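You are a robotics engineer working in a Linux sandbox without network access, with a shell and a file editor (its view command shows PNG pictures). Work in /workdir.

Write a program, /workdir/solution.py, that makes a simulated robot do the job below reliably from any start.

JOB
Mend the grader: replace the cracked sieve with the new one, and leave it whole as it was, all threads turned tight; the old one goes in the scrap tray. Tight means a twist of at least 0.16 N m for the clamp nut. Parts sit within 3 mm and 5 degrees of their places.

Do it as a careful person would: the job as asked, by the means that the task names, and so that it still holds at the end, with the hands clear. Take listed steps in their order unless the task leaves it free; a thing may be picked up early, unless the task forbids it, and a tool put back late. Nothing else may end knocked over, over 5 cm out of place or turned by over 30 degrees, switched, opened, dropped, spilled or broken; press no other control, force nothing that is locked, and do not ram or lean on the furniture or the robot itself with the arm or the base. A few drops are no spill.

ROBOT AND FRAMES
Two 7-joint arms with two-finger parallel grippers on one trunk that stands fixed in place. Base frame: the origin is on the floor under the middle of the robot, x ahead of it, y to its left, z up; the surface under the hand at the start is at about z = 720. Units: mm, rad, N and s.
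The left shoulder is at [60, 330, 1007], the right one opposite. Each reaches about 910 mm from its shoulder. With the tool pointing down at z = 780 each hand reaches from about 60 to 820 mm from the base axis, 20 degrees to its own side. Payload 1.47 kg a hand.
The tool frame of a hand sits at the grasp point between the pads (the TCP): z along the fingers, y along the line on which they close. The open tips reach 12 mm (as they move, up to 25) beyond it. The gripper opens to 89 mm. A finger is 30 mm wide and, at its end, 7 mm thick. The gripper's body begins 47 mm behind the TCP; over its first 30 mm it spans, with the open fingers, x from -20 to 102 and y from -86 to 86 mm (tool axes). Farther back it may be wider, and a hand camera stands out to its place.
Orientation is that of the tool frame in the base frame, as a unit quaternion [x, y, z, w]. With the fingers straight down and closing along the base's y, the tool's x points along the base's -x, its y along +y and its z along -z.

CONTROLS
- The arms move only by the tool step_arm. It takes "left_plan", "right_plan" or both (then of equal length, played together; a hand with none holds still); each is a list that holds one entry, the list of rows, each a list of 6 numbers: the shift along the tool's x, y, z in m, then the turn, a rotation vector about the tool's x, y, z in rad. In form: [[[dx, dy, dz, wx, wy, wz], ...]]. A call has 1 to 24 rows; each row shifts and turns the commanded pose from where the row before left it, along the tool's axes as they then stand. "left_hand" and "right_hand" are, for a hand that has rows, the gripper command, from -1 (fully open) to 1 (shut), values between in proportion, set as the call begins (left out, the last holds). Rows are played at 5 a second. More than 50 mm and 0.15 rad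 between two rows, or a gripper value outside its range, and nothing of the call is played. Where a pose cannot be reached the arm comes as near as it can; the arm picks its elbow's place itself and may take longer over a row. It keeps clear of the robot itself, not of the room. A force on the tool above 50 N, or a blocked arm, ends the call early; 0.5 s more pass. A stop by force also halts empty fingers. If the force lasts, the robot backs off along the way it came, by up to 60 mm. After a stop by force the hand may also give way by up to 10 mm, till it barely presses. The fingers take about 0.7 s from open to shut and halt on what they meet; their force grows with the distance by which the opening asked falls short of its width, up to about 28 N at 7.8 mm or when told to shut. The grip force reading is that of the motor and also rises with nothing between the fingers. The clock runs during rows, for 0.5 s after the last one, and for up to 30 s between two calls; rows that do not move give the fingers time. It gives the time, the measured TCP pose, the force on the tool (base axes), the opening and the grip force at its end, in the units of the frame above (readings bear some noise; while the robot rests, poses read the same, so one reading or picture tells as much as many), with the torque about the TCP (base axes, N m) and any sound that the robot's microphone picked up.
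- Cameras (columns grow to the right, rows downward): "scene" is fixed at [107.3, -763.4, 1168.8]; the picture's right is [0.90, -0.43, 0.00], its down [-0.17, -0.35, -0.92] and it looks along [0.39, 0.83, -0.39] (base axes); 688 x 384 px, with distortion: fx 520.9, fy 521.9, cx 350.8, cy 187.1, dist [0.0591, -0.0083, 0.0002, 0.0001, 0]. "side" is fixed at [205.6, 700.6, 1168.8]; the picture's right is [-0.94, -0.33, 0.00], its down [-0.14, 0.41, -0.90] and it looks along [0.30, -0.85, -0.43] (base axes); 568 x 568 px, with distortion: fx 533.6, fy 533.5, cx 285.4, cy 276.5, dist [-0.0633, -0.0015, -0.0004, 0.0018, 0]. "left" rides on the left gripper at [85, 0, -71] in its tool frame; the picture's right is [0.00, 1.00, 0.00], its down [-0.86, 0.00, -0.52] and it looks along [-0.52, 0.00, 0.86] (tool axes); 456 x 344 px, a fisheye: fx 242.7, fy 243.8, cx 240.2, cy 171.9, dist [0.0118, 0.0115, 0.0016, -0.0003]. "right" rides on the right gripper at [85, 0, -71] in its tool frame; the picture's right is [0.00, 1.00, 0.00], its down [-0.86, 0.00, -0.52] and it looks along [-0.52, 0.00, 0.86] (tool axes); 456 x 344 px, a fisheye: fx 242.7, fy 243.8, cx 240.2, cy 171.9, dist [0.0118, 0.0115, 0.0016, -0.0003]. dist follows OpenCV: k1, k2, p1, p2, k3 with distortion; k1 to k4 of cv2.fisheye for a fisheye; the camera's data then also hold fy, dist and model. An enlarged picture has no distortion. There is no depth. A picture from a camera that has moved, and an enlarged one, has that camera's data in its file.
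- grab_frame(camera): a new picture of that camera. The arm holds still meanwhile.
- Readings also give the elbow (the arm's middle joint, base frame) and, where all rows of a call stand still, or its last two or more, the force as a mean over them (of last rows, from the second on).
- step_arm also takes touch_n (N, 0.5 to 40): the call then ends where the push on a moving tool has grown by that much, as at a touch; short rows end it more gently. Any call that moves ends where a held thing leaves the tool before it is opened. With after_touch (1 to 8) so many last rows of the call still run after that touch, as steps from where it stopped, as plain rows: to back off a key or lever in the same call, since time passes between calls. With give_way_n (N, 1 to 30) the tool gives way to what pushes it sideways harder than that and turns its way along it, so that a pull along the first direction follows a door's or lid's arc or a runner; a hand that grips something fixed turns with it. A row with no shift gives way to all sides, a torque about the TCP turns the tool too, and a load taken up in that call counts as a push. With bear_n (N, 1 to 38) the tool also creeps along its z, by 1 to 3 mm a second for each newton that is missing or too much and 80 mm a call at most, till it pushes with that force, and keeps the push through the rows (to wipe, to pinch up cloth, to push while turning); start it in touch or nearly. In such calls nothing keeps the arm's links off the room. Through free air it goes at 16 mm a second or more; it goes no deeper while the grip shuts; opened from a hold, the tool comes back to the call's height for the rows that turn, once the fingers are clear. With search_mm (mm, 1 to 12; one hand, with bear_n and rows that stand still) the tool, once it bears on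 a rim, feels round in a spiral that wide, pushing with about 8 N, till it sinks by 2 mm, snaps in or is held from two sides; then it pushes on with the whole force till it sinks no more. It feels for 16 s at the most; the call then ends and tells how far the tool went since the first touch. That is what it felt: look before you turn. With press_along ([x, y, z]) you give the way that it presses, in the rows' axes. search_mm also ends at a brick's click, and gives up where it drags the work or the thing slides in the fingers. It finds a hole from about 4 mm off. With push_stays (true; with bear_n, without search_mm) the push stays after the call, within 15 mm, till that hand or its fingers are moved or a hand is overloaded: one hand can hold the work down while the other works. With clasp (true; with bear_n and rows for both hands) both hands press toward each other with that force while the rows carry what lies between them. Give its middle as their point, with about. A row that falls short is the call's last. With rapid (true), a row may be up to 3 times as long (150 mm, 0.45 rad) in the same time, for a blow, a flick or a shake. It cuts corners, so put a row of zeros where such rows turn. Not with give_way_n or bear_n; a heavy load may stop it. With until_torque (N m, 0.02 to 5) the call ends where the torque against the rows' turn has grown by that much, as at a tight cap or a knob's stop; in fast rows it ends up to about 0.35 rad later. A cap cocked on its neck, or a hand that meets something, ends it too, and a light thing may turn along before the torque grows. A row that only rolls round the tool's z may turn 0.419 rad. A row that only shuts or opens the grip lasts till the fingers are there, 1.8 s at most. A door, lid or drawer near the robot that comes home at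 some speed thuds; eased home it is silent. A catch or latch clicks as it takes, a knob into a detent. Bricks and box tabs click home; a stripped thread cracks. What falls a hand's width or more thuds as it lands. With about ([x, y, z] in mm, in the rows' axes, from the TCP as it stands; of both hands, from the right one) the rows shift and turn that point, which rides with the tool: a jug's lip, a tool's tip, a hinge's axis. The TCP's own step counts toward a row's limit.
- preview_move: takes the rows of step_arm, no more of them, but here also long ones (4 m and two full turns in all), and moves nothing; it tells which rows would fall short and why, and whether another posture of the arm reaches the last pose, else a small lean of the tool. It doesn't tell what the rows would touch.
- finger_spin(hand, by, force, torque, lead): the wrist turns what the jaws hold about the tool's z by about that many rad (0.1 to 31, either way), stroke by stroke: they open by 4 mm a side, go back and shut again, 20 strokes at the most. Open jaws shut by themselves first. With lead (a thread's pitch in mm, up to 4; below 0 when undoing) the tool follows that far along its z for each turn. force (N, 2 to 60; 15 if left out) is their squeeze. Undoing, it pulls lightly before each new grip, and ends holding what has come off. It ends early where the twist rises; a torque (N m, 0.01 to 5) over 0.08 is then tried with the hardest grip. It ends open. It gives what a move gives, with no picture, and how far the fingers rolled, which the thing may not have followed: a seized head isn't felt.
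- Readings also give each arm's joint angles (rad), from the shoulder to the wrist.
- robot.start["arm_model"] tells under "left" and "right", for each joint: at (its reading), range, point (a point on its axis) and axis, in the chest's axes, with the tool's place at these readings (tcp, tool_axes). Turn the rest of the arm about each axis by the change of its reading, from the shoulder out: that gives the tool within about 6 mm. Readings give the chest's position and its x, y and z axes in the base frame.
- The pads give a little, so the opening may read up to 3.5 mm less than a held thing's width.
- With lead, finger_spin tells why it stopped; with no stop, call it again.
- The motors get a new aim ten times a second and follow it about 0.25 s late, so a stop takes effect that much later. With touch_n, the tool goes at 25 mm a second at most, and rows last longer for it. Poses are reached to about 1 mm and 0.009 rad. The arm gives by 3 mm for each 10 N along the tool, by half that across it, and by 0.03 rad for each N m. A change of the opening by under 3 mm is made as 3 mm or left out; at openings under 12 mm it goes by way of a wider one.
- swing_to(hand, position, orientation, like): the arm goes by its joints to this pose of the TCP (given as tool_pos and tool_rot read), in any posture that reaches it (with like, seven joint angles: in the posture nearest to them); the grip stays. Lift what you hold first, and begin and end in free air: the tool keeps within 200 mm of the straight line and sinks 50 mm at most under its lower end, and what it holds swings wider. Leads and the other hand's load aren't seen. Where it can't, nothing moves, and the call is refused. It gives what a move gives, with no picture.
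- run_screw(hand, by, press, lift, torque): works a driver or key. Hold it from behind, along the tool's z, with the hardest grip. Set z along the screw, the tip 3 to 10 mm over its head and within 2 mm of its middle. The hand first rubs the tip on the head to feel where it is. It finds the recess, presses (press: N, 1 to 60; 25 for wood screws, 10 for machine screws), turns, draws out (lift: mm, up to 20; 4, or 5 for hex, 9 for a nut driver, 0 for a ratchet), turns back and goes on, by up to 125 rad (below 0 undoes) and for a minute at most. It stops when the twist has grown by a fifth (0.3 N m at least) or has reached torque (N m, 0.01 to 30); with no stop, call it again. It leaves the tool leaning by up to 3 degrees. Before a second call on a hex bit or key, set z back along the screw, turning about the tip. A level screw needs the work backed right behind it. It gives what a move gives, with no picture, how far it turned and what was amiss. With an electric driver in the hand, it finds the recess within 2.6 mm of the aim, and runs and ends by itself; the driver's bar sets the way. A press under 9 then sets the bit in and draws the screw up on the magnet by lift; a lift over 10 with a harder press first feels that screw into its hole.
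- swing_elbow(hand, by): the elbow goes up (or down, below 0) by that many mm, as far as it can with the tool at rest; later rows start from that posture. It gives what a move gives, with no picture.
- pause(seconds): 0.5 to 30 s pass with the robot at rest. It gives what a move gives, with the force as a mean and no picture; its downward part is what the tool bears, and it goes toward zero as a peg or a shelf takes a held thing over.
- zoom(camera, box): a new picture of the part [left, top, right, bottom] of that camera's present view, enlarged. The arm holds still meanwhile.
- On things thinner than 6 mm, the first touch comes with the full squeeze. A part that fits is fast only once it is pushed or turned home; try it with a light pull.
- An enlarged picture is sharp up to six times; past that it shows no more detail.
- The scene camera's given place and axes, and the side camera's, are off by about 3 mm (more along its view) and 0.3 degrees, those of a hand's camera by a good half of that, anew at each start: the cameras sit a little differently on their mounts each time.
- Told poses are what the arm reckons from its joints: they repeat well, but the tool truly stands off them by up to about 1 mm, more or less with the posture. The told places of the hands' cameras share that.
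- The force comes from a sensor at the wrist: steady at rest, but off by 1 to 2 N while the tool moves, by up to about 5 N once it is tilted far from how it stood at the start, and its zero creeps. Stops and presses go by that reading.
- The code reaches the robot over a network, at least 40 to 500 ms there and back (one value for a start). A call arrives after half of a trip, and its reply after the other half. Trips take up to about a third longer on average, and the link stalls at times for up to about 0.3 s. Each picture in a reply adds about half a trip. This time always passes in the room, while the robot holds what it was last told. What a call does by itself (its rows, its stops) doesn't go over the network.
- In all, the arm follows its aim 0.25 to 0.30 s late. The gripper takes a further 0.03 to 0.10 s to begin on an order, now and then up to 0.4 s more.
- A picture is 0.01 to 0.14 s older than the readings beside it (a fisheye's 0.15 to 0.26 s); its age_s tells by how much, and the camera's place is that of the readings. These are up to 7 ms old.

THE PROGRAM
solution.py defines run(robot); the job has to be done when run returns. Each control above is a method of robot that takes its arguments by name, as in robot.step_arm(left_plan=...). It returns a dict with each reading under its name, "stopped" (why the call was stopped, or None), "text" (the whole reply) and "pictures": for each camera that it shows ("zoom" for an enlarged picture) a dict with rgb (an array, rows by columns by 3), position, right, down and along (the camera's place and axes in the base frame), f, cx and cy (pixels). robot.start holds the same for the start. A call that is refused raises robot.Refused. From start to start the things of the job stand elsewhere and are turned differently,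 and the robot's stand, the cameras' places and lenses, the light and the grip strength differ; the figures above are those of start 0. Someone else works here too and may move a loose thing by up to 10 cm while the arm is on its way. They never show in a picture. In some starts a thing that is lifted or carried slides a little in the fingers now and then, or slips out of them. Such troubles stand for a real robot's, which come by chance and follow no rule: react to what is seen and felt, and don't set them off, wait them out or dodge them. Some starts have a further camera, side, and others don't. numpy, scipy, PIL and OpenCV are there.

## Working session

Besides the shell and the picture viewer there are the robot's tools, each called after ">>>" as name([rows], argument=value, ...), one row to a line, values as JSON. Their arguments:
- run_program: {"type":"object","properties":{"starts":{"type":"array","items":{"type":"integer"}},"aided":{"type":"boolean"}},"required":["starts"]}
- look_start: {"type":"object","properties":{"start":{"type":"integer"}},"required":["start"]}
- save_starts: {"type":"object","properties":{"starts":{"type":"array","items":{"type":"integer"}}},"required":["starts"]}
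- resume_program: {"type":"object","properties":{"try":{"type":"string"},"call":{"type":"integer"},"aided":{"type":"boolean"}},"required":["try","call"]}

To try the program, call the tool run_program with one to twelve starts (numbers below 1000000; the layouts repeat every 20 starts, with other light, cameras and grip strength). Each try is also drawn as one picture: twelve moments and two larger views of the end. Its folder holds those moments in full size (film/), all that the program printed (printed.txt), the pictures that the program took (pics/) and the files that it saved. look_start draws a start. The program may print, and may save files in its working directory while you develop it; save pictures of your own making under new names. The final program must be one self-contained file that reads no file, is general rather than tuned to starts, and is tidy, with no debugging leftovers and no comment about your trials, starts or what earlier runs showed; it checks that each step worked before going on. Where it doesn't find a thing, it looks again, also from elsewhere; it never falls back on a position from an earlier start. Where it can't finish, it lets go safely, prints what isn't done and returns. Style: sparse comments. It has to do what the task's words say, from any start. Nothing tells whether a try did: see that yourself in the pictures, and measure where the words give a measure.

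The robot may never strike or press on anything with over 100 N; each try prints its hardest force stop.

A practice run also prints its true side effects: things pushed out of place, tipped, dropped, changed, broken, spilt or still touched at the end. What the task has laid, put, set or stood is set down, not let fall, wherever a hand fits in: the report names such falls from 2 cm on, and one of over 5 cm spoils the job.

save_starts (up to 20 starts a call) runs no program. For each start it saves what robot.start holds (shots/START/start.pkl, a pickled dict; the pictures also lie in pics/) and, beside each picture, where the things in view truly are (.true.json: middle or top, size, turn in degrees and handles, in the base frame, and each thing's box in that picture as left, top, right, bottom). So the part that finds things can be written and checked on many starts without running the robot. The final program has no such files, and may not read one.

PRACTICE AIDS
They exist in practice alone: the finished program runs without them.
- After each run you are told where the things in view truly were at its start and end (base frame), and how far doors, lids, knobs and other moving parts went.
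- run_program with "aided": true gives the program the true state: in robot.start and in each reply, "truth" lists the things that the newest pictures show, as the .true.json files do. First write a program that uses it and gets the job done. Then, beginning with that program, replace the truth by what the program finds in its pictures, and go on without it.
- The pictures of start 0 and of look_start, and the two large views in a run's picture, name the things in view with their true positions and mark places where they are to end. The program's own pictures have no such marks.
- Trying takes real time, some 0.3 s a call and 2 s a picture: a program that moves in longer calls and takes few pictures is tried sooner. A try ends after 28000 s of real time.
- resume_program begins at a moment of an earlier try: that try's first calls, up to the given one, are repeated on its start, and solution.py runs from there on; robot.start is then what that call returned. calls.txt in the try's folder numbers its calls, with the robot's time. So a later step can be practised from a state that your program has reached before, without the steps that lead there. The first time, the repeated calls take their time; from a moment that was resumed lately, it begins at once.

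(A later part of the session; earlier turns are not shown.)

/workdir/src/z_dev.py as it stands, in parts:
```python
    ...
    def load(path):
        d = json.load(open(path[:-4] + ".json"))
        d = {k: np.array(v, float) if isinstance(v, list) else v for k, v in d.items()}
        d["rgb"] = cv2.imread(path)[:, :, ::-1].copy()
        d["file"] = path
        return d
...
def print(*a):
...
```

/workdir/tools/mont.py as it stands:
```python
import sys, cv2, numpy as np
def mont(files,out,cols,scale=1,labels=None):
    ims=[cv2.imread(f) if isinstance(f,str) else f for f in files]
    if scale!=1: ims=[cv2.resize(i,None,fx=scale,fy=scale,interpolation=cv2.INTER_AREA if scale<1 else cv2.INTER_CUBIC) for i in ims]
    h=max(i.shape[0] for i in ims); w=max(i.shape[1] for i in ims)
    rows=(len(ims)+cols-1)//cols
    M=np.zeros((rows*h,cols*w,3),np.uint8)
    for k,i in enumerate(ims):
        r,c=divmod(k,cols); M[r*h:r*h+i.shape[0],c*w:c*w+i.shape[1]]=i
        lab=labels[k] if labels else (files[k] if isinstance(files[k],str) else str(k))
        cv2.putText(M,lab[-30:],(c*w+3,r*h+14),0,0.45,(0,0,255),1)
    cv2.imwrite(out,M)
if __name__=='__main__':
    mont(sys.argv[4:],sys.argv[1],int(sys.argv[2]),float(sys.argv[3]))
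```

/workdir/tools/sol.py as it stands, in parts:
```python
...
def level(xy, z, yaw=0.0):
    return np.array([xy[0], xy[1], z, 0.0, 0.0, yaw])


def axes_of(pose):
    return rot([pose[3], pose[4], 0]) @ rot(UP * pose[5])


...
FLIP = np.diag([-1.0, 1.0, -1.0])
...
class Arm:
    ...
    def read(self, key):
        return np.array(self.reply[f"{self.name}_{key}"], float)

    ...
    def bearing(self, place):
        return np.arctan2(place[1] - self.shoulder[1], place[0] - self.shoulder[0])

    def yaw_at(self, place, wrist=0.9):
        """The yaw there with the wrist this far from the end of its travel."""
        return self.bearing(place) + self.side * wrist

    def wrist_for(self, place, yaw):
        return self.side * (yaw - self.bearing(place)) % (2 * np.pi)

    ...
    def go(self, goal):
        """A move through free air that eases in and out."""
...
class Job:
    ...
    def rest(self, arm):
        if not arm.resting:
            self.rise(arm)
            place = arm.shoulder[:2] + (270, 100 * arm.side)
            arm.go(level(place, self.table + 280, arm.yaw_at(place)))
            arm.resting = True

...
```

```bash
cd /workdir; grep -n "" runs/021_start7/log.txt | sed -n '/unscrew/,$p' | cut -d: -f2- | cut -c1-150 | awk 'NR<=14 || NR>=48' | head -80
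```

```text
== #34 t75.9 unscrew ['left']
   #35 t77.1 l 1r {'left_hand': -0.21621621621621623} p[508.8, 0.9, 885.0] F[0.9, 0.1, 0.1] T-0.01 o54.1 j-1.848  
   #36 t78.3 l 2r {} p[509.0, 1.2, 885.2] F[0.6, 0.1, 0.4] T0.0 o54.1 j-2.403  
   #37 t79.8 l 3r {} p[508.8, 1.0, 885.3] F[0.4, 0.1, 0.1] T0.0 o54.1 j-2.4  
   #38 t81.8 l 1r {'left_hand': 1.0} p[508.1, -0.2, 885.5] F[-0.4, -2.2, 0.0] T0.04 o39.0 j-2.4  
   #39 t83.2 l 2r {} p[508.1, -0.3, 885.5] F[-3.4, 1.3, 9.2] T0.05 o39.0 j-2.398  
   #40 t86.0 l 10r {} p[508.9, 0.4, 885.8] F[-3.1, 2.4, 9.4] T-0.05 o38.7 j-1.578  
   #41 t87.4 l 2r {} p[508.9, 0.4, 885.8] F[-0.4, -0.3, 2.7] T-0.04 o38.7 j-1.578  
   #42 t90.2 l 10r {} p[507.2, -2.0, 886.6] F[-1.8, -2.8, 1.3] T-0.02 o38.7 j2.061  
   #43 t91.4 l 1r {'left_hand': -0.21621621621621623} p[509.2, 1.4, 886.4] F[0.6, 0.2, 0.1] T0.0 o54.1 j2.054  
   #44 t94.7 l 12r {} p[509.1, 0.9, 886.4] F[0.6, 0.3, 0.1] T0.0 o54.1 j-2.135  
   #45 t96.2 l 3r {} p[508.9, 0.7, 886.3] F[0.8, 0.3, 0.1] T0.0 o54.1 j-2.131  
   #46 t98.1 l 1r {'left_hand': 1.0} p[508.8, -0.2, 886.5] F[-0.6, -1.8, 2.5] T0.01 o40.0 j-2.131  
   #47 t101.4 l 12r {} p[507.4, -1.4, 888.0] F[-1.9, -4.0, 1.7] T-0.03 o39.7 j2.328  
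   #81 t179.6 l 1r {'left_hand': 1.0} p[509.2, -0.1, 893.5] F[1.8, -2.4, 0.4] T0.01 o39.7 j-2.204  
   #82 t182.9 l 12r {} p[507.8, -1.8, 894.6] F[0.3, -4.4, 0.6] T0.0 o39.7 j2.344  
   #83 t184.5 l 1r {'left_hand': -0.21621621621621623} p[507.8, -1.8, 894.6] F[0.5, 0.3, 0.6] T0.0 o54.4 j2.347  
   #84 t187.7 l 12r {} p[508.8, 1.0, 894.5] F[0.4, 0.5, 0.4] T0.0 o54.4 j-2.234  
   #85 t189.1 l 3r {} p[508.3, 0.5, 892.3] F[0.5, 0.4, 0.4] T0.0 o54.4 j-2.225  
   #86 t190.3 l 1r {'left_hand': 1.0} p[508.8, -0.3, 892.7] F[1.0, -2.5, 0.7] T0.01 o38.4 j-2.227  
   #87 t193.6 l 12r {} p[507.8, -1.4, 893.7] F[-1.9, -4.4, 0.6] T0.01 o38.4 j2.334  
   #88 t195.7 l 1r {'left_hand': -0.21621621621621623} p[507.9, -1.4, 893.8] F[0.7, 0.5, 0.8] T0.0 o54.1 j2.337  
   #89 t198.9 l 12r {} p[508.7, 0.6, 894.3] F[0.7, 0.3, 0.8] T0.0 o54.1 j-2.002  
   #90 t200.3 l 3r {} p[508.8, 0.6, 892.7] F[0.6, 0.4, 0.7] T0.01 o54.1 j-1.997  
   #91 t202.3 l 1r {'left_hand': 1.0} p[508.9, 0.3, 893.3] F[1.4, -2.6, 2.1] T0.0 o39.7 j-2.0  
   #92 t204.6 l 8r {'touch_n': 3} p[509.0, 0.1, 894.8] F[1.5, -1.6, 0.2] T0.0 o39.7 j-2.0 STOP 
   #93 t205.9 l 1r {'left_hand': -0.21621621621621623} p[509.2, 1.0, 894.8] F[0.7, 0.4, 0.5] T-0.01 o53.8 j-2.002  
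   #94 t207.1 l 2r {} p[508.7, 0.9, 894.6] F[0.7, 0.5, 0.5] T0.0 o53.8 j-2.424  
   #95 t208.6 l 3r {} p[509.4, 1.2, 893.5] F[0.6, 0.4, 0.5] T0.0 o53.8 j-2.421  
   #96 t210.3 l 1r {'left_hand': 1.0} p[508.9, -0.3, 893.9] F[1.7, -3.5, 0.4] T0.0 o40.0 j-2.426  
   #97 t213.6 l 12r {} p[507.6, -1.3, 894.4] F[-1.2, -3.9, 0.6] T0.0 o40.0 j2.145  
   #98 t215.2 l 1r {'left_hand': -0.21621621621621623} p[507.7, -1.2, 894.4] F[0.8, 0.3, 0.7] T-0.01 o54.1 j2.145  
   #99 t218.4 l 11r {} p[509.1, 1.4, 894.4] F[0.6, 0.3, 0.7] T0.0 o54.1 j-2.007  
   #100 t219.8 l 3r {} p[509.0, 1.5, 893.0] F[0.8, 0.3, 0.6] T-0.01 o54.1 j-2.002  
   #101 t221.8 l 1r {'left_hand': 1.0} p[509.6, 0.3, 893.7] F[2.7, -1.4, 1.9] T-0.01 o38.7 j-2.002  
   #102 t223.5 l 8r {'touch_n': 3} p[509.6, 0.2, 893.7] F[3.1, -1.6, 0.8] T-0.01 o38.7 j-2.005 STOP 
   #103 t224.7 l 1r {'left_hand': -0.21621621621621623} p[508.6, 0.9, 893.8] F[0.7, 0.2, 0.5] T-0.01 o54.1 j-2.005  
   #104 t225.9 l 2r {} p[508.7, 1.0, 894.0] F[0.9, 0.0, 0.7] T-0.01 o54.1 j-2.428  
   #105 t227.5 l 3r {} p[508.8, 1.5, 892.6] F[0.8, 0.1, 0.5] T-0.01 o54.1 j-2.424  
   #106 t229.4 l 1r {'left_hand': 1.0} p[508.5, -0.3, 893.3] F[1.7, -2.6, 1.5] T-0.01 o39.7 j-2.426  
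   #107 t232.7 l 12r {} p[507.7, -1.1, 894.0] F[-1.3, -4.1, 0.7] T-0.01 o39.7 j2.149  
   #108 t234.4 l 1r {'left_hand': -0.21621621621621623} p[507.7, -1.0, 894.0] F[0.6, 0.3, 0.6] T0.0 o54.4 j2.149  
   #109 t237.4 l 11r {} p[508.5, 0.9, 893.9] F[0.9, 0.1, 0.8] T-0.01 o54.4 j-2.012  
   #110 t238.9 l 3r {} p[508.9, 1.2, 893.1] F[0.6, 0.0, 0.7] T0.0 o54.4 j-2.009  
   #111 t240.7 l 1r {'left_hand': 1.0} p[509.0, 0.3, 893.6] F[2.4, -1.5, 2.2] T-0.01 o39.0 j-2.009  
   #112 t242.7 l 8r {'touch_n': 3} p[508.8, 0.3, 895.1] F[1.4, -0.9, 0.1] T-0.01 o38.7 j-2.011 STOP 
   #113 t244.0 l 1r {'left_hand': -0.21621621621621623} p[509.5, 1.1, 895.1] F[0.6, 0.1, 0.4] T-0.01 o54.1 j-2.012  
   #114 t245.2 l 2r {} p[509.5, 1.1, 895.1] F[0.8, 0.1, 0.6] T0.0 o54.1 j-2.421  
   #115 t246.7 l 3r {} p[509.2, 1.0, 893.2] F[0.6, 0.2, 0.8] T0.0 o54.1 j-2.416  
   #116 t248.7 l 1r {'left_hand': 1.0} p[508.6, -0.2, 893.6] F[1.7, -3.0, 0.5] T-0.01 o39.0 j-2.414  
   #117 t252.0 l 12r {} p[507.5, -1.4, 895.1] F[-1.8, -4.1, 0.8] T0.0 o39.0 j2.168  
   #118 t253.6 l 1r {'left_hand': -0.21621621621621623} p[507.9, -1.0, 895.2] F[0.7, 0.2, 0.6] T-0.01 o54.1 j2.166  
   #119 t256.7 l 11r {} p[508.5, 0.8, 894.4] F[0.5, 0.1, 0.2] T0.0 o54.1 j-2.018  
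   #120 t258.2 l 3r {} p[508.8, 0.8, 892.6] F[0.7, 0.2, 0.6] T0.0 o54.1 j-2.011  
   #121 t259.5 l 1r {'left_hand': 1.0} p[509.0, 0.4, 892.9] F[0.5, -1.3, 0.5] T0.0 o39.7 j-2.012  
   #122 t261.5 l 8r {'touch_n': 3} p[509.2, 0.6, 895.5] F[0.7, -0.7, 2.0] T0.0 o39.7 j-2.014 STOP 
   #123 t262.7 l 1r {'left_hand': -0.21621621621621623} p[509.2, 0.8, 894.8] F[0.8, 0.1, 0.5] T-0.01 o53.8 j-2.014  
   #124 t264.1 l 2r {} p[509.0, 1.1, 894.8] F[0.8, 0.6, 0.7] T-0.01 o53.8 j-2.421  
   #125 t265.5 l 3r {} p[508.8, 0.9, 892.7] F[0.5, 0.2, 0.7] T0.0 o53.8 j-2.419  
   #126 t266.8 l 1r {'left_hand': 1.0} p[508.3, -0.0, 893.6] F[1.9, -2.3, 0.5] T0.0 o38.7 j-2.423  
   #127 t270.1 l 12r {} p[507.7, -1.0, 893.8] F[-0.9, -3.2, 0.7] T0.0 o38.7 j2.162  
   #128 t271.3 l 1r {'left_hand': -0.21621621621621623} p[509.0, 1.1, 894.4] F[0.6, 0.2, 0.6] T0.0 o54.1 j2.161  
   #129 t274.3 l 11r {} p[509.1, 1.2, 894.6] F[0.9, 0.2, 0.5] T0.01 o54.1 j-2.014  
   #130 t275.8 l 3r {} p[508.8, 1.0, 892.8] F[0.8, 0.1, 0.5] T0.0 o54.1 j-2.009  
   #131 t277.0 l 1r {'left_hand': 1.0} p[509.0, 0.3, 893.1] F[1.4, -2.4, 1.3] T0.0 o39.7 j-2.011  
   #132 t279.4 l 8r {'touch_n': 3} p[508.6, 0.9, 896.1] F[0.3, -0.3, 1.2] T-0.01 o39.7 j-2.011 STOP 
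Stopped: the clamp nut does not come off.
Not done: clamp nut to the table, lid to the table, red sieve to the table, cracked sieve to the tray, new sieve to the post, red sieve to the post, l
== #132 t279.4 let_go []
   #133 t280.9 l 24r {'touch_n': 3} p[509.0, 0.3, 893.5] F[0.8, -1.0, 0.0] T-0.01 o39.7 j-2.009 STOP 
   #134 t282.1 l 1r {'left_hand': -0.3513513513513513} p[508.8, 1.8, 893.9] F[0.6, -0.1, 0.7] T0.0 o59.5 j-2.012  
   #135 t284.1 l 5r {} p[508.3, 1.0, 920.7] F[0.7, 0.2, 0.7] T-0.01 o59.5 j-2.026  
```

```bash
cd /workdir; cat > tools/tr.py <<'EOF'
import sys,json
# true poses over time
for d in sys.argv[1:]:
    log=json.load(open(d+'/log.json')); last={}
    print('###',d)
    for n,(name,kw,r) in enumerate(log):
        out=[]
        for t in r.get('truth',[]) or []:
            if 'centre' in t and t['name'] in ("new sieve","cracked sieve","red sieve","grader lid","clamp nut","grader base","scrap tray"):
                v=(*[round(c) for c in t['centre'][:2]],round(t['foot_top_z'][0]),round(t['yaw']),t['tilt'])
                if last.get(t['name'])!=v:
                    out.append(f"{t['name'].replace(' sieve','').replace('grader ','').replace('clamp ','').replace('scrap ','')}{v}".replace(' ','')); last[t['name']]=v
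        if out: print(n,*out)
EOF
python tools/tr.py runs/021_start10 runs/021_start11
```

```text
### runs/021_start10
0 new(508,-163,720,131,0) red(507,50,809,-90,0) lid(507,50,830,-90,0) nut(507,50,859,-90,0) cracked(507,50,788,-90,0) tray(497,294,720,-126,0) base(507,50,720,-90,0)
41 nut(507,50,859,-39,0)
43 nut(507,50,860,-175,0)
47 nut(507,50,860,-176,0)
48 nut(507,50,860,99,0)
49 nut(507,50,861,100,0)
52 nut(507,50,860,100,0)
53 nut(507,50,861,14,0)
58 nut(507,50,862,-71,0)
62 red(508,50,809,-90,0) lid(508,50,830,-90,0) cracked(508,50,788,-90,0)
63 nut(507,50,863,-156,0)
68 nut(507,50,864,119,0)
73 nut(507,50,865,35,0)
74 nut(507,50,865,34,0)
78 nut(507,50,866,-52,0)
83 nut(507,50,866,-137,0)
88 nut(507,50,871,-137,0)
89 nut(507,50,877,-137,0)
90 nut(508,50,890,-137,0)
91 nut(388,-173,894,-147,0)
92 nut(388,-173,765,-147,0)
93 nut(389,-173,765,-147,0)
94 nut(387,-172,765,-147,0)
95 nut(387,-172,730,-147,0)
96 nut(388,-172,720,-147,0)
109 lid(507,49,830,-90,0)
110 lid(507,49,836,-90,0)
111 lid(508,50,879,-90,0)
112 lid(374,-6,884,-105,0)
113 lid(373,-7,764,-105,0)
114 lid(373,-7,765,-105,0)
115 lid(374,-7,764,-105,1)
116 lid(374,-6,729,-105,1)
117 lid(374,-6,720,-105,1)
118 lid(374,-6,720,-105,0)
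128 red(508,49,809,-91,0)
129 red(508,49,815,-91,0)
130 red(508,49,878,-91,0)
131 red(507,49,888,-91,0)
132 red(384,134,888,-112,0)
133 red(384,133,764,-111,0)
134 red(384,133,764,-112,0)
135 red(384,135,764,-112,0)
136 red(384,135,729,-112,0)
137 red(385,135,720,-112,0)
150 cracked(508,49,788,-91,0)
151 cracked(508,49,795,-91,0)
152 cracked(507,49,878,-91,0)
153 cracked(494,293,895,-77,0)
155 cracked(496,295,769,-76,0)
157 cracked(499,295,770,-76,0)
158 cracked(500,295,734,-77,0)
159 cracked(500,294,724,-77,0)
174 new(509,-163,886,131,0)
175 new(508,9,884,-48,0)
176 new(507,50,883,-89,1)
177 new(507,49,884,-89,1)
178 new(507,50,874,-90,1)
179 new(507,50,857,-90,1)
180 new(508,50,798,-90,1)
181 new(508,50,792,-90,1)
182 new(508,50,788,-90,0)
196 red(384,133,720,-112,0)
197 red(384,134,888,-112,0)
198 red(509,51,882,-91,1)
200 red(507,50,883,-89,1)
201 red(507,50,873,-90,0)
202 red(507,49,857,-90,0)
203 red(507,50,819,-90,0)
204 red(507,49,809,-90,0)
217 lid(374,-7,720,-105,0)
218 lid(373,-7,883,-105,0)
219 lid(508,49,883,-90,1)
221 lid(507,50,873,-90,0)
222 lid(507,50,857,-90,0)
223 lid(507,50,840,-90,0)
224 lid(508,50,830,-90,0)
239 nut(387,-171,894,-147,0)
240 nut(505,49,884,-132,0)
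242 nut(507,50,874,-132,0)
243 lid(508,49,830,-90,0) nut(507,50,866,-132,0)
247 nut(507,50,866,-133,0)
248 red(508,49,809,-89,0) nut(507,50,865,-48,0)
253 nut(507,50,864,37,0)
258 nut(507,50,863,122,0)
263 nut(507,50,862,-154,0)
268 nut(508,50,861,-69,0) base(508,50,720,-90,0)
269 new(506,51,788,-88,0) red(507,50,809,-88,0) lid(507,50,830,-88,0) nut(507,50,861,-66,0) base(507,50,720,-89,0)
273 nut(507,50,860,18,0)
278 nut(507,50,859,103,0)
282 nut(507,50,859,102,0)
283 nut(507,50,858,-173,0)
288 nut(507,50,858,40,0)
294 new(505,53,788,-91,0) red(506,52,809,-90,0) lid(506,52,830,-90,0) nut(505,52,858,4,0) base(505,52,720,-91,0)
298 new(505,52,788,-91,0)
299 new(505,53,788,-91,0)
300 new(504,54,788,-92,0) red(505,54,809,-92,0) lid(505,53,830,-92,0) nut(505,54,858,-4,0) base(505,54,720,-93,0)
304 red(505,54,809,-91,0)
306 red(505,54,809,-92,0) nut(504,54,858,-4,0) base(504,54,720,-93,0)
### runs/021_start11
0 new(438,-189,720,100,0) red(507,0,809,-90,0) lid(507,0,830,-90,0) nut(507,0,859,-90,0) cracked(507,0,788,-90,0) tray(560,235,720,-50,0) base(507,0,720,-90,0)
40 nut(507,0,859,-41,0)
42 nut(507,0,860,-177,0)
47 nut(507,0,860,98,0)
48 nut(507,0,861,98,0)
51 nut(507,0,860,98,0)
52 nut(507,0,861,14,0)
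57 nut(507,0,862,-71,0)
62 nut(507,0,863,-156,0)
67 nut(507,0,864,120,0)
71 red(507,-1,809,-90,0) lid(507,-1,830,-90,0)
72 nut(507,0,865,35,0)
76 cracked(507,-1,788,-90,0)
77 nut(507,0,867,-50,0)
78 nut(507,0,866,-51,0)
81 nut(507,0,866,-49,0)
82 nut(507,0,867,-134,0)
83 nut(507,0,866,-135,0)
87 nut(507,0,867,140,0)
88 nut(507,0,866,139,0)
91 nut(507,0,867,139,0)
92 nut(507,0,871,139,0)
93 nut(507,0,879,139,0)
94 nut(506,0,891,139,0)
95 nut(402,192,894,156,0)
96 nut(402,192,765,156,0)
98 nut(402,191,765,156,1)
99 nut(403,191,730,156,1)
100 nut(403,190,720,156,0)
111 lid(507,0,830,-90,0)
112 lid(507,-1,837,-90,0)
113 lid(507,0,879,-90,0)
114 lid(377,72,885,-101,0)
115 lid(376,72,764,-102,0)
117 lid(376,72,764,-102,1)
118 lid(376,72,729,-102,1)
119 lid(376,72,720,-102,0)
130 red(507,0,809,-90,0)
131 red(506,0,816,-90,0) cracked(507,0,788,-90,0)
132 red(506,0,878,-90,0)
133 red(507,0,888,-90,0)
134 red(376,-60,888,-105,0)
135 red(376,-60,765,-105,0)
136 red(376,-60,764,-105,0)
137 red(375,-61,764,-105,1)
138 red(376,-61,729,-105,1)
139 red(376,-61,720,-105,0)
140 red(376,-61,720,-106,0)
153 cracked(507,0,788,-92,0)
166 cracked(506,0,788,-92,0)
167 cracked(506,0,795,-96,0)
168 cracked(506,-1,879,-96,0)
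169 cracked(562,235,893,-71,1)
171 cracked(562,235,769,-71,1)
173 cracked(562,237,769,-71,1)
174 cracked(563,237,733,-71,1)
175 cracked(563,236,724,-71,0)
176 cracked(554,231,724,-70,0) tray(558,233,720,-50,0)
190 new(438,-189,887,100,0)
191 new(503,-11,883,-81,0)
192 new(507,0,883,-92,1)
194 new(507,0,882,-89,1)
196 new(506,1,873,-89,1)
197 new(506,1,856,-89,1)
198 new(507,0,796,-90,1)
199 new(507,0,792,-90,1)
200 new(507,0,788,-90,0)
214 red(375,-61,888,-106,0)
215 red(508,0,882,-91,0)
217 red(508,-1,873,-91,0)
218 red(507,0,857,-91,0)
219 red(508,-1,819,-91,0)
220 new(507,0,788,-91,0) red(508,0,809,-96,0)
221 new(508,0,788,-92,0) red(507,-1,809,-95,0)
231 new(508,0,788,-97,0) red(507,0,809,-98,0)
232 red(506,0,816,-98,0)
233 red(507,-1,879,-98,0)
234 red(507,0,883,-94,0)
236 red(507,0,883,-90,0)
238 red(507,0,883,-91,0)
239 red(507,0,873,-91,0)
240 red(507,0,856,-91,0)
241 red(507,0,819,-91,0)
242 red(507,0,809,-91,0)
256 lid(375,68,720,-105,0)
270 lid(376,68,884,-105,0)
271 lid(508,1,883,-94,0)
272 lid(507,1,883,-94,0)
273 lid(508,0,872,-94,1)
274 lid(507,0,855,-94,1)
275 lid(507,0,838,-94,1)
276 lid(508,0,830,-94,0)
290 nut(403,191,893,155,0)
291 nut(506,-1,884,141,0)
293 nut(506,-1,874,141,0)
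294 new(507,0,788,-97,0) lid(507,0,830,-94,0) nut(507,0,866,141,0)
299 nut(507,0,865,-134,0)
304 nut(507,0,864,-49,0)
309 nut(507,0,863,36,0)
314 nut(507,0,862,121,0)
319 nut(507,0,861,-155,0)
324 nut(507,0,860,-70,0)
329 nut(507,0,859,15,0)
334 nut(507,0,858,100,0)
339 nut(507,0,858,-56,0)
345 nut(507,0,858,-81,0)
346 nut(507,0,858,-80,0)
351 nut(507,0,858,-87,0)
```

```bash
cd /workdir; grep -E "fit_mount|fit BASE|fit NUT|calibr" runs/021_start7/log.txt | cut -c1-260; echo; sed -n '/#152 t/,/#157 t/p;/#164 t/,/#178 t/p' runs/021_start11/log.txt | grep -v truth | cut -c1-200
```

```text
== #6 t12.8 calibrate ['right']
 #13 fit_mount fix [-0.99 -0.63 -0.88] [-1.36 -2.76 -1.33] ['[507.14 -0.26 718.31 | 0.0 0.0 -2.4]', '[507.16 -0.22 828.04 | 0.0 0.0 -0.2]', '[507.10 -0.23 856.99 | 0.0 0.0 -0.1]'] share 0.80
 #18 fit_mount fix [-0.99  0.37 -2.68] [-1.9  -2.76 -1.32] ['[507.14 -0.27 720.42 | 0.0 0.0 -0.2]', '[507.17 -0.21 830.13 | 0.0 0.0 -1.1]', '[507.09 -0.24 859.07 | 0.0 0.0 -0.1]'] share 0.80
== #18 t42.5 calibrate ['left']
 #26 fit_mount fix [ 0.69  0.2  -1.72] [-2.32 -1.04 -0.89] ['[508.53 0.65 720.41 | 0.0 0.0 -2.1]', '[508.51 0.49 830.21 | 0.0 0.0 -1.3]', '[508.51 0.59 859.04 | 0.0 0.0 -0.1]'] share 0.80
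 #29 fit BASE [508.53 0.65 720.41 | 0.0 0.0 0.0] -> [509.03 1.15 720.41 | 0.0 -0.0 0.0] share 0.93
 #29 fit NUT [509.03 1.15 858.91 | 0.0 0.0 0.0] -> [509.24 0.84 858.59 | 0.0 0.0 0.1] share 0.98
 #29 fit NUT [509.03 1.15 866.41 | 0.0 0.0 0.0] -> [505.93 -0.31 866.37 | -0.0 0.0 -0.2] share 0.32
 #33 fit BASE [509.03 1.15 720.41 | 0.0 0.0 0.0] -> [508.88 1.10 720.41 | -0.0 -0.0 -0.0] share 0.94
 #33 fit NUT [508.88 1.10 858.91 | 0.0 0.0 0.0] -> [509.51 0.81 858.56 | 0.0 0.0 0.0] share 0.98
 #33 fit NUT [508.88 1.10 866.41 | 0.0 0.0 0.0] -> [504.69 -0.89 866.41 | -0.0 -0.0 0.2] share 0.28

   #152 t328.7 l 1r {'left_hand': 1.0} p[506.7, 0.1, 825.1] F[0.3, 0.1, 0.2] T0.01 o19.2 j-2.684  
   #153 t331.0 l 5r {'touch_n': 5} p[506.9, 0.2, 833.5] F[-0.8, 0.8, 2.6] T0.0 o8.1 j-2.677 STOP 
the cracked sieve has left the fingers: looking again
== #153 t331.0 let_go []
   #154 t332.6 l 1r {'left_hand': 0.09909909909909909} p[506.8, 0.1, 832.4] F[0.0, -0.1, 0.1] T0.01 o39.6 j-2.679  
   #155 t334.7 l 6r {} p[506.8, 0.5, 919.9] F[0.3, -0.2, 0.1] T0.0 o39.6 j-2.606  
== #155 t334.7 find ['cracked sieve']
   #156 t336.9 l 6r {} p[436.7, 0.3, 959.1] F[0.1, -0.4, 0.0] T0.0 o39.6 j-2.658  
   #164 t351.4 l 3r {} p[506.8, 0.1, 824.9] F[0.2, 0.2, 0.7] T0.01 o47.6 j-2.691  
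 #165 fit BASE [506.61 0.13 720.34 | 0.0 0.0 0.0] -> [506.10 0.01 720.34 | -0.0 -0.0 -0.0] share 0.82
 #165 best_fit YELLOW [506.10 0.01 788.34 | 0.1 -0.3 -92.1] -> [505.55 -0.13 788.65 | 0.2 -0.5 -92.1] share 0.93
 #165 hole_yaw -91.1 match 0.56
   #166 t353.7 l 1r {'left_hand': 1.0} p[506.7, 0.2, 824.6] F[0.3, -0.1, 0.6] T0.02 o19.2 j-2.691  
   #167 t355.6 l 5r {'touch_n': 5} p[506.4, 0.2, 831.8] F[0.0, -0.1, -0.3] T0.0 o18.5 j-2.686  
   #168 t360.0 l 17r {'touch_n': 6} p[506.4, 0.0, 915.8] F[-0.2, -0.3, -0.3] T-0.01 o18.5 j-2.615  
== #168 t360.0 scrap ['left', 'cracked sieve']
   #169 t363.5 l 13r {} p[562.0, 235.5, 930.5] F[0.0, -0.1, -0.4] T0.0 o18.5 j-2.63  
 #170 seek TRAY span 130 -> [561.00 234.00 720.34 | 0.0 0.0 38.1] score 0.89
   #171 t367.2 l 9r {} p[562.1, 235.2, 806.0] F[0.4, -0.2, -0.2] T-0.01 o18.5 j-2.765  
 #172 best_fit YELLOW [560.84 234.10 770.07 | -0.1 0.2 -65.4] -> [560.74 234.54 770.04 | 0.0 0.4 -65.4] share 0.95
 #172 hole_yaw -69.4 match 0.67
 #172 fit TRAY [561.00 234.00 720.34 | 0.0 0.0 38.1] -> [561.89 237.32 720.34 | -0.0 -0.0 39.8] share 0.56
   #173 t369.5 l 3r {} p[562.5, 237.4, 806.2] F[0.2, 0.0, -0.3] T-0.01 o18.5 j-2.772  
   #174 t372.0 l 8r {'touch_n': 4} p[563.4, 237.2, 770.0] F[0.2, -0.2, -0.3] T0.01 o18.5 j-2.815  
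   #175 t375.0 l 16r {'touch_n': 3} p[563.2, 237.0, 761.0] F[0.2, -0.3, 0.3] T-0.01 o18.5 j-2.826 STOP 
   #176 t376.3 l 1r {'left_hand': 0.09909909909909909} p[563.1, 237.0, 761.0] F[0.0, -0.1, 0.6] T-0.01 o40.0 j-2.827  
   #177 t378.3 l 5r {} p[563.0, 237.2, 796.0] F[0.1, -0.1, 0.2] T0.0 o40.0 j-2.786  
```

```bash
cd /workdir; python - <<'EOF'
import json,numpy as np
log=json.load(open('runs/021_start4/log.json'))
m=log[0][2]['arm_model']
for s in ('left','right'): print(s, m[s]['range'])
for n in list(range(5,19,1))+list(range(162,186)):
    r=log[n][2]
    if 'right_joint angles' in r: print(n, r['right_tool_pos'], r['right_joint angles'], r['right_elbow'])
print(log[178][2]['text'])
EOF
```

```text
left [[-3.05433, 3.05433], [-2.02458, 2.05949], [-3.05433, 3.05433], [-0.05236, 3.15905], [-3.05433, 3.05433], [-1.65806, 3.10669], [-3.05433, 3.05433]]
right [[-3.05433, 3.05433], [-2.02458, 2.05949], [-3.05433, 3.05433], [-0.05236, 3.15905], [-3.05433, 3.05433], [-1.65806, 3.10669], [-3.05433, 3.05433]]
5 [494.7, -123.0, 1009.6] [1.651, 0.03, -1.222, 1.908, 0.033, 1.218, -2.719] [107.0, -298.9, 1298.9]
7 [575.2, 1.9, 939.3] [1.358, 0.937, -1.304, 1.374, 0.894, 1.475, 0.117] [160.9, -102.0, 1168.9]
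8 [603.6, 46.9, 913.0] [1.196, 1.133, -1.318, 1.061, 1.063, 1.585, 1.34] [206.9, -96.9, 1120.1]
10 [603.8, 46.4, 915.0] [1.157, 1.014, -1.11, 1.086, 0.867, 1.484, -0.705] [208.0, -109.9, 1142.1]
12 [604.0, 46.4, 914.9] [1.075, 0.901, -0.866, 1.11, 0.656, 1.389, -2.539] [214.0, -128.0, 1161.9]
14 [606.4, 49.9, 909.0] [1.065, 0.918, -0.855, 1.093, 0.66, 1.386, -2.532] [218.1, -127.0, 1157.9]
15 [606.4, 49.9, 909.1] [1.065, 0.918, -0.855, 1.093, 0.66, 1.386, -2.532] [218.1, -127.0, 1157.9]
16 [606.4, 50.1, 902.6] [1.065, 0.922, -0.85, 1.101, 0.661, 1.372, -2.534] [217.9, -126.1, 1155.9]
17 [606.5, 49.9, 915.7] [1.056, 0.911, -0.848, 1.077, 0.649, 1.398, -2.525] [219.0, -128.9, 1158.8]
18 [606.4, 49.9, 915.5] [1.056, 0.911, -0.848, 1.077, 0.649, 1.398, -2.525] [219.0, -128.9, 1158.8]
162 [331.3, -430.5, 1000.8] [2.145, 0.761, -2.648, 2.501, 0.339, 1.353, -2.595] [-11.1, -175.0, 1251.1]
163 [331.3, -430.5, 1000.8] [2.145, 0.761, -2.648, 2.501, 0.339, 1.353, -2.595] [-11.1, -175.0, 1251.1]
165 [331.3, -430.5, 1000.8] [2.145, 0.761, -2.648, 2.501, 0.339, 1.353, -2.595] [-11.1, -175.0, 1251.1]
166 [331.3, -430.5, 1000.8] [2.145, 0.761, -2.648, 2.501, 0.339, 1.353, -2.595] [-11.1, -175.0, 1251.1]
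167 [558.7, -114.2, 919.8] [2.62, -0.548, -2.023, 1.789, -0.539, 1.154, -1.883] [233.0, -374.9, 1245.1]
168 [558.2, -114.0, 785.2] [2.752, -0.738, -2.234, 1.89, -0.747, 0.897, -1.759] [279.9, -376.0, 1201.9]
169 [558.6, -114.9, 785.4] [2.751, -0.738, -2.234, 1.89, -0.747, 0.897, -1.761] [279.9, -376.0, 1201.9]
171 [559.0, -116.1, 785.4] [2.747, -0.738, -2.234, 1.89, -0.747, 0.897, -1.763] [280.0, -377.0, 1202.0]
172 [559.1, -115.3, 760.8] [2.772, -0.787, -2.269, 1.887, -0.798, 0.862, -1.735] [290.2, -376.0, 1190.0]
173 [559.3, -115.7, 753.8] [2.779, -0.801, -2.279, 1.885, -0.812, 0.853, -1.728] [293.0, -376.0, 1187.1]
175 [559.3, -115.7, 754.0] [2.777, -0.799, -2.279, 1.887, -0.81, 0.852, -1.719] [293.0, -376.0, 1187.1]
176 [558.8, -115.3, 919.6] [2.623, -0.541, -2.032, 1.791, -0.531, 1.15, -1.881] [232.0, -374.1, 1246.0]
177 [599.8, 24.6, 917.9] [3.061, -1.052, -1.862, 1.196, -0.984, 1.517, 1.463] [325.2, -301.0, 1138.9]
178 [601.4, 30.3, 917.3] [3.067, -1.225, -1.616, 1.145, -1.243, 1.676, 1.669] [340.1, -299.1, 1104.1]
179 [602.8, 30.5, 917.3] [3.063, -1.223, -1.62, 1.143, -1.237, 1.665, 1.716] [340.1, -299.1, 1104.1]
180 [602.7, 30.8, 917.5] [3.063, -1.222, -1.621, 1.143, -1.234, 1.663, 1.754] [338.9, -299.0, 1105.0]
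181 [618.0, -229.1, 918.3] [2.363, -1.384, -1.335, 1.607, -1.365, 1.789, -1.471] [299.2, -494.0, 1073.9]
182 [618.3, -234.7, 918.4] [2.358, -1.4, -1.321, 1.607, -1.379, 1.806, -1.539] [298.9, -495.9, 1070.1]
183 [619.0, -235.4, 798.3] [2.307, -1.545, -1.497, 1.717, -1.529, 1.635, -1.52] [296.0, -512.0, 1019.0]
185 [619.5, -234.2, 798.2] [2.313, -1.543, -1.499, 1.714, -1.529, 1.634, -1.52] [296.1, -511.0, 1018.9]
t: 341.2
left_tool_pos: [330.2, 429.6, 999.3]
left_tool_rot: [-0.586, 0.81, 0.001, 0.0]
left_wrist_force: [0.0, -0.3, -0.3]
left_wrist_torque: [0.05, -0.02, 0.0]
left_opening: 40.1
left_grasp_force: 0.1
left_joint angles: [-0.819, -0.716, 0.367, 2.517, 0.243, 1.312, -2.489]
left_elbow: [-31.9, 204.0, 1259.8]
right_tool_pos: [601.4, 30.3, 917.3]
right_tool_rot: [0.957, -0.291, 0.003, 0.002]
right_wrist_force: [0.5, 0.5, -0.2]
right_wrist_torque: [-0.08, 0.07, 0.0]
right_opening: 19.2
right_grasp_force: 27.6
right_joint angles: [3.067, -1.225, -1.616, 1.145, -1.243, 1.676, 1.669]
right_elbow: [340.1, -299.1, 1104.1]
right hand out of reach, approached as far as the arm can: row 2 (row 2: joint 1 at its end (1 is at the shoulder); short by 6.0 mm and 0.122 rad)
right joints allow a turn about the tool's z of: [1.396, -4.712]
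chest position: [0.0, 0.0, 1007.0]
chest axes: [[1.0, 0.0, 0.0], [0.0, 1.0, 0.0001], [0.0, -0.0001, 1.0]]
```

```bash
cd /workdir; python - <<'EOF'
import json,numpy as np,glob
np.set_printoptions(precision=2,suppress=True,linewidth=200)
for d in sorted(glob.glob('runs/021_*')):
    log=json.load(open(d+'/log.json'))
    for s in ('left','right'):
        J=np.array([r[s+'_joint angles'] for _,_,r in log if s+'_joint angles' in r])
        print(d[-7:],s[0],'start',J[0][:5],'j1',J[:,0].min(),J[:,0].max(),'j2',J[:,1].min(),J[:,1].max(),'j3',J[:,2].min(),J[:,2].max(),'end',J[-1][:5])
m=log[0][2]['arm_model']
for s in ('left','right'):
    print(s,{k:np.array(v) for k,v in m[s].items() if k!='range'})
EOF
```

```text
start10 l start [ 1.14 -0.39 -0.78  1.98 -0.27] j1 -0.417 1.138 j2 -0.846 0.414 j3 -0.777 0.642 end [-0.32 -0.66 -0.03  2.52 -0.02]
start10 r start [ 1.45 -0.29 -0.88  2.05 -0.23] j1 0.22 3.032 j2 -1.552 0.719 j3 -2.042 -0.108 end [ 1.3  -1.55 -0.8   2.4  -0.94]
start11 l start [ 0.7  -0.21 -0.23  2.04 -0.05] j1 -2.068 0.702 j2 -1.213 0.703 j3 -0.386 2.334 end [-1.06 -0.8   0.54  2.51  0.38]
start11 r start [ 1.49 -0.41 -0.88  2.01 -0.31] j1 0.283 1.491 j2 -1.03 0.468 j3 -0.881 -0.206 end [ 0.75 -1.03 -0.76  2.47 -0.63]
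_start2 l start [ 0.47  0.03  0.12  1.97 -0.  ] j1 -2.421 0.469 j2 -0.691 1.119 j3 -0.251 2.389 end [-2.42  1.01  2.39  2.48 -0.61]
_start2 r start [ 1.32 -0.7  -0.75  2.15 -0.45] j1 -0.232 1.325 j2 -0.955 0.665 j3 -0.956 0.489 end [-0.01 -0.69 -0.28  2.51 -0.17]
_start4 l start [ 0.68 -0.32 -0.27  2.13 -0.08] j1 -0.82 0.681 j2 -0.724 1.096 j3 -0.4 1.112 end [-0.82 -0.72  0.37  2.52  0.24]
_start4 r start [ 1.48 -0.42 -0.87  2.02 -0.32] j1 0.66 3.067 j2 -1.599 1.133 j3 -2.651 -0.716 end [ 2.36 -1.39 -1.33  1.6  -1.37]
_start6 l start [ 0.87 -0.27 -0.19  1.99 -0.05] j1 -0.773 0.866 j2 -0.742 0.874 j3 -0.443 1.037 end [-0.59 -0.68  0.19  2.52  0.12]
_start6 r start [ 1.43 -0.53 -0.84  2.1  -0.39] j1 -0.201 1.428 j2 -0.953 0.513 j3 -0.958 0.421 end [-0.2  -0.66 -0.13  2.51 -0.08]
_start7 l start [ 0.69 -0.3  -0.27  2.12 -0.08] j1 -0.283 0.702 j2 -0.723 0.693 j3 -0.396 1.138 end [ 0.1   0.39  0.61  1.75 -0.25]
_start7 r start [ 1.44 -0.43 -0.86  2.09 -0.33] j1 0.243 1.438 j2 -0.935 0.436 j3 -0.86 -0.154 end [ 0.24 -0.75 -0.46  2.51 -0.32]
_start8 l start [ 0.61 -0.49 -0.28  2.18 -0.13] j1 -2.14 0.613 j2 -0.82 0.602 j3 -0.372 2.211 end [-0.5  -0.67  0.12  2.52  0.08]
_start8 r start [ 0.96 -0.18 -0.45  2.02 -0.08] j1 -0.016 1.052 j2 -1.0 0.557 j3 -0.744 0.199 end [ 0.7  -1.   -0.74  2.48 -0.6 ]
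_start9 l start [ 0.76 -0.17 -0.27  2.04 -0.05] j1 -0.717 0.757 j2 -0.742 0.946 j3 -0.426 0.698 end [-0.72 -0.69  0.29  2.52  0.19]
_start9 r start [ 1.01 -0.43 -0.35  2.05 -0.15] j1 -0.597 1.012 j2 -0.813 1.011 j3 -0.658 0.852 end [-0.14 -0.67 -0.17  2.52 -0.11]
left {'at': array([ 0.76, -0.18, -0.27,  2.04, -0.05,  1.27, -2.63]), 'point': array([[ 60. , 330. ,   0. ],
       [ 60. , 330. ,   0. ],
       [ 22.9, 365.1, 288.5],
       [ 68.7, 340.8, 297.3],
       [376.1, 173.3, 270.4],
       [376.1, 173.3, 270.4],
       [442.4, 136.2, 173.4]]), 'axis': array([[ 0.  ,  0.  , -1.  ],
       [ 0.69,  0.73,  0.  ],
       [ 0.13, -0.12, -0.98],
       [ 0.47,  0.88, -0.05],
       [-0.83,  0.47,  0.29],
       [ 0.49,  0.87, -0.  ],
       [ 0.  ,  0.  ,  1.  ]]), 'slides': array([False, False, False, False, False, False, False]), 'tcp': array([442.2, 136.2,  23.6]), 'tool_axes': array([[-1., -0.,  0.],
       [-0.,  1., -0.],
       [-0., -0., -1.]])}
right {'at': array([ 1.01, -0.43, -0.35,  2.05, -0.15,  1.5 , -2.44]), 'point': array([[  60. , -330. ,    0. ],
       [  60. , -330. ,    0. ],
       [  -5.3, -434.6,  265.8],
       [  33.7, -406.4,  286.5],
       [ 306.5, -191.7,  339.7],
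       [ 306.5, -191.7,  339.7],
       [ 364.7, -142.7,  242.7]]), 'axis': array([[ 0.  ,  0.  ,  1.  ],
       [-0.85,  0.53,  0.  ],
       [-0.22, -0.36,  0.91],
       [-0.63,  0.76,  0.15],
       [ 0.76,  0.64, -0.07],
       [-0.64,  0.77,  0.  ],
       [ 0.  ,  0.  , -1.  ]]), 'slides': array([False, False, False, False, False, False, False]), 'tcp': array([ 364.7, -142.7,   92.9]), 'tool_axes': array([[-1.,  0., -0.],
       [ 0.,  1.,  0.],
       [ 0.,  0., -1.]])}
```

```bash
cd /workdir; python - <<'EOF'
import json,numpy as np,glob
np.set_printoptions(precision=2,suppress=True,linewidth=200)
names={"new sieve":'new',"cracked sieve":'old',"red sieve":'red',"grader lid":'lid',"grader base":'base'}
from scipy.spatial.transform import Rotation as R
for d in sorted(glob.glob('runs/021_*')):
    log=json.load(open(d+'/log.json')); last={}; lasth={}
    for n,(name,kw,r) in enumerate(log):
        if name!='step_arm': continue
        h='left' if 'left_plan' in kw else 'right'
        rows=np.array(kw[h+'_plan'][0]); turn=-np.degrees(rows[:,5].sum())
        for t in r.get('truth',[]) or []:
            if 'centre' in t and t['name'] in names:
                k=names[t['name']]; y=t['yaw']
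                if k in last and last[k][0]>=n-2 and abs(turn)<1:
                    dy=(y-last[k][1]+180)%360-180
                    if abs(dy)>=2: print(d[-7:],n,h[0],k,'dyaw',dy,'z',last[k][2],'->',t['foot_top_z'][0],{a:b for a,b in kw.items() if 'plan' not in a},'open',lasth.get(h),r[h+'_opening'],bool(r['stopped']))
                last[k]=(n,y,t['foot_top_z'][0])
        lasth[h]=r[h+'_opening']
EOF
```

```text
start10 269 r new dyaw 2.0 z 788.0 -> 788.0 {'right_hand': -0.21621621621621623} open 39.9 53.5 False
start10 269 r lid dyaw 2.0 z 830.0 -> 830.0 {'right_hand': -0.21621621621621623} open 39.9 53.5 False
start11 153 l old dyaw -2.0 z 788.0 -> 788.0 {'touch_n': 5} open 19.2 8.1 True
start11 167 l old dyaw -4.0 z 788.0 -> 795.0 {'touch_n': 5} open 19.2 18.5 False
start11 220 l red dyaw -5.0 z 819.0 -> 809.0 {'touch_n': 3} open 19.2 18.5 True
start11 231 l new dyaw -5.0 z 788.0 -> 788.0 {'left_hand': 1.0} open 48.0 18.5 False
start11 231 l red dyaw -3.0 z 809.0 -> 809.0 {'left_hand': 1.0} open 48.0 18.5 False
start11 256 l lid dyaw -3.0 z 720.0 -> 720.0 {} open 28.9 0.0 True
_start2 131 r red dyaw -3.0 z 809.0 -> 809.0 {'right_hand': 1.0} open 49.6 18.3 False
_start8 195 r new dyaw -4.0 z 873.0 -> 856.0 {'touch_n': 3} open 19.6 19.2 False
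_start9 154 l old dyaw -5.0 z 788.0 -> 788.0 {'left_hand': 1.0} open 48.9 18.5 False
```

```bash
cd /workdir; python - <<'EOF'
import json
log=json.load(open('runs/021_start11/log.json'))
for t in log[0][2]['truth']:
    if t['name'] in ('new sieve','grader lid','scrap tray','clamp nut') or 'centre' not in t: print(t)
print(log[176][2]['text'][-400:])
for n in (173,174,175,176,177,178):
    print(n,[(t['name'],t['centre'],t['yaw'],t['tilt']) for t in log[n][2].get('truth',[]) if t['name'] in('cracked sieve','scrap tray') and 'centre' in t])
EOF
ls runs/021_start11/pics | grep png | tr '\n' ' '
```

```text
{'name': 'new sieve', 'centre': [438.0, -189.0, 733.0], 'size': [112.0, 112.0, 27.0], 'yaw': 100.0, 'tilt': 0, 'foot_top_z': [720.0, 747.0]}
{'name': 'grader lid', 'centre': [507.0, 0.0, 844.0], 'size': [112.0, 112.0, 28.0], 'yaw': -90.0, 'tilt': 0, 'foot_top_z': [830.0, 858.0]}
{'name': 'clamp nut', 'centre': [507.0, 0.0, 869.0], 'size': [40.0, 40.0, 20.0], 'yaw': -90.0, 'tilt': 0, 'foot_top_z': [859.0, 879.0]}
{'name': 'scrap tray', 'top': [560.0, 235.0, 724.0], 'size': [150.0, 150.0], 'yaw': -50.0}
{'name': 'scrap tray', 'centre': [560.0, 235.0, 737.0], 'size': [160.0, 160.0, 35.0], 'yaw': -50.0, 'tilt': 0, 'foot_top_z': [720.0, 755.0]}
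 -0.2]
right_mean force: [0.56, -0.25, -0.2]
right_wrist_torque: [0.04, 0.08, 0.0]
right_opening: 88.8
right_grasp_force: 0.0
right_joint angles: [0.283, -0.763, -0.494, 2.506, -0.34, 1.349, -1.897]
right_elbow: [-94.9, -401.1, 1251.0]
left joints allow a turn about the tool's z of: [0.698, -6.109]
chest position: [-0.1, -0.1, 1007.0]
chest axes: [[1.0, 0.0, 0.0], [0.0, 1.0, 0.0], [0.0, 0.0, 1.0]]
173 [('cracked sieve', [562.0, 237.0, 783.0], -71.0, 1), ('scrap tray', [560.0, 235.0, 737.0], -50.0, 0)]
174 [('cracked sieve', [563.0, 237.0, 747.0], -71.0, 1), ('scrap tray', [560.0, 235.0, 737.0], -50.0, 0)]
175 [('cracked sieve', [563.0, 236.0, 738.0], -71.0, 0), ('scrap tray', [560.0, 235.0, 737.0], -50.0, 0)]
176 [('cracked sieve', [554.0, 231.0, 737.0], -70.0, 0), ('scrap tray', [558.0, 233.0, 737.0], -50.0, 0)]
177 [('cracked sieve', [554.0, 231.0, 737.0], -70.0, 0), ('scrap tray', [558.0, 233.0, 737.0], -50.0, 0)]
178 [('cracked sieve', [554.0, 231.0, 737.0], -70.0, 0), ('scrap tray', [558.0, 233.0, 737.0], -50.0, 0)]
000_left.png 000_right.png 000_scene.png 000_side.png 004_left.png 008_right.png 012_zoom.png 015_zoom.png 018_zoom.png 030_zoom.png 033_zoom.png 036_zoom.png 039_zoom.png 044_zoom.png 124_zoom.png 131_zoom.png 135_zoom.png 139_zoom.png 146_zoom.png 153_zoom.png 156_zoom.png 161_zoom.png 169_zoom.png 175_zoom.png 180_zoom.png 185_zoom.png 192_left.png 195_zoom.png 201_zoom.png 206_left.png 208_zoom.png 215_zoom.png 222_zoom.png 226_zoom.png 232_zoom.png 234_zoom.png 241_zoom.png 248_zoom.png 252_zoom.png 256_zoom.png 264_zoom.png 267_zoom.png 272_zoom.png 277_zoom.png 279_zoom.png 288_zoom.png 293_zoom.png 297_zoom.png 304_left.png 308_zoom.png 312_zoom.png 316_zoom.png 324_zoom.png 329_zoom.png 333_zoom.png 338_zoom.png 410_zoom.png 413_left.png 
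```

```bash
cd /workdir; python tools/mont.py view/a.png 3 0.6 runs/021_start11/pics/{206_left,208_zoom,215_zoom,192_left,304_left,413_left}.png; python -c "
import cv2;print(cv2.imread('/workdir/view/a.png').shape)"
```

```text
(548, 822, 3)
```

View /workdir/view/a.png

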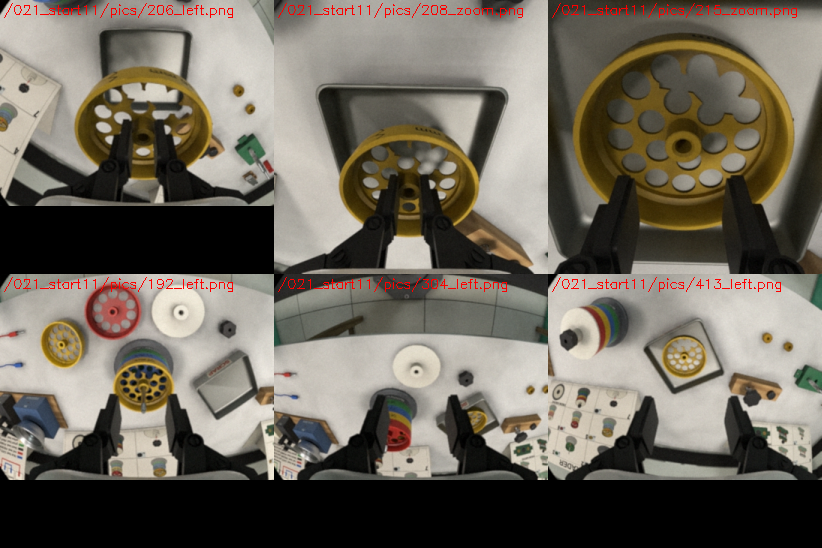

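```bash
cd /workdir; python - <<'EOF'
import json,glob
seen={}
for f in glob.glob('shots/*/pics/*.true.json')+glob.glob('shots/*/*.true.json'):
    d=json.load(open(f)); d=d if isinstance(d,list) else d.get('things',d)
    for t in d:
        if 'foot_top_z' in t and t['foot_top_z'][1]>800: seen.setdefault(t['name'],[]).append((t['centre'][0],t['centre'][1],t['foot_top_z'][1],t['size']))
for k,v in seen.items(): print(k,len(v),'x',min(a[0] for a in v),max(a[0] for a in v),'y',min(a[1] for a in v),max(a[1] for a in v),'top',max(a[2] for a in v),v[0][3])
EOF
cat tools/sol.py > solution.py; cat >> solution.py <<'EOF'


def run(robot):
    job = Job(robot)
    def swing(arm, like):
        try:
            r = robot.swing_to(hand=arm.name, position=arm.aim[:3].tolist(), orientation=Rotation.from_matrix(axes_of(arm.aim) @ FLIP).as_quat().tolist(), like=[float(x) for x in like])
            arm.reply = r
            print('swing', r['t'], arm.read('tool_pos'), arm.read('joint angles'), r['stopped'], [l for l in r['text'].split('\n') if not l.startswith(('left','right_','chest','t:'))])
        except robot.Refused as e:
            print('refused', e)
    def planar(arm):
        return [-arm.side * arm.bearing(arm.aim), -0.7, 0, 2.5, 0, 1.3, arm.wrist_for(arm.aim, arm.aim[5]) - np.pi]
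    for arm in job.arms:
        job.rest(arm)
        print(arm.reply['t'], arm.read('tool_pos'), arm.read('joint angles'))
        swing(arm, planar(arm))
    arm = job.arms[1]
    for like in ([2.145, 0.761, -2.648, 2.501, 0.339, 1.353, -2.595], [1.3,-1.55,-0.8,2.4,-0.94,1.3,-2.3], [-2.6,0.8,2.4,2.5,-0.3,1.3,-2.3]):
        swing(arm, like)
        swing(arm, planar(arm))
    for k in range(2):
        for p, z in (((607,50),915),((470,-200),915),((470,-200),790),((470,-200),915),((607,50),915),((380,-30),915),((380,-30),790),((380,-30),915),((607,50),915),((520,-330),915)):
            arm.go(level(p, z+40, arm.yaw_at(p)))
            print(p, z, arm.read('joint angles')[:5])
        job.rest(arm); print('rest', arm.read('joint angles'))
EOF
```

```text
red sieve 80 x 507.0 607.0 y -100.0 100.0 top 836.0 [112.0, 112.0, 27.0]
grader lid 80 x 507.0 607.0 y -100.0 100.0 top 858.0 [112.0, 112.0, 28.0]
clamp nut 80 x 507.0 607.0 y -100.0 100.0 top 879.0 [40.0, 40.0, 20.0]
cracked sieve 80 x 507.0 607.0 y -100.0 100.0 top 815.0 [112.0, 112.0, 27.0]
grader base 76 x 507.0 607.0 y -100.0 100.0 top 870.0 [140.0, 140.0, 150.0]
spindle 40 x 597.0 697.0 y 325.0 475.0 top 807.0 [50.0, 43.0, 83.0]
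leaflet 4 x 759.0 759.0 y -57.0 -57.0 top 985.0 [420.0, 193.0, 265.0]
```

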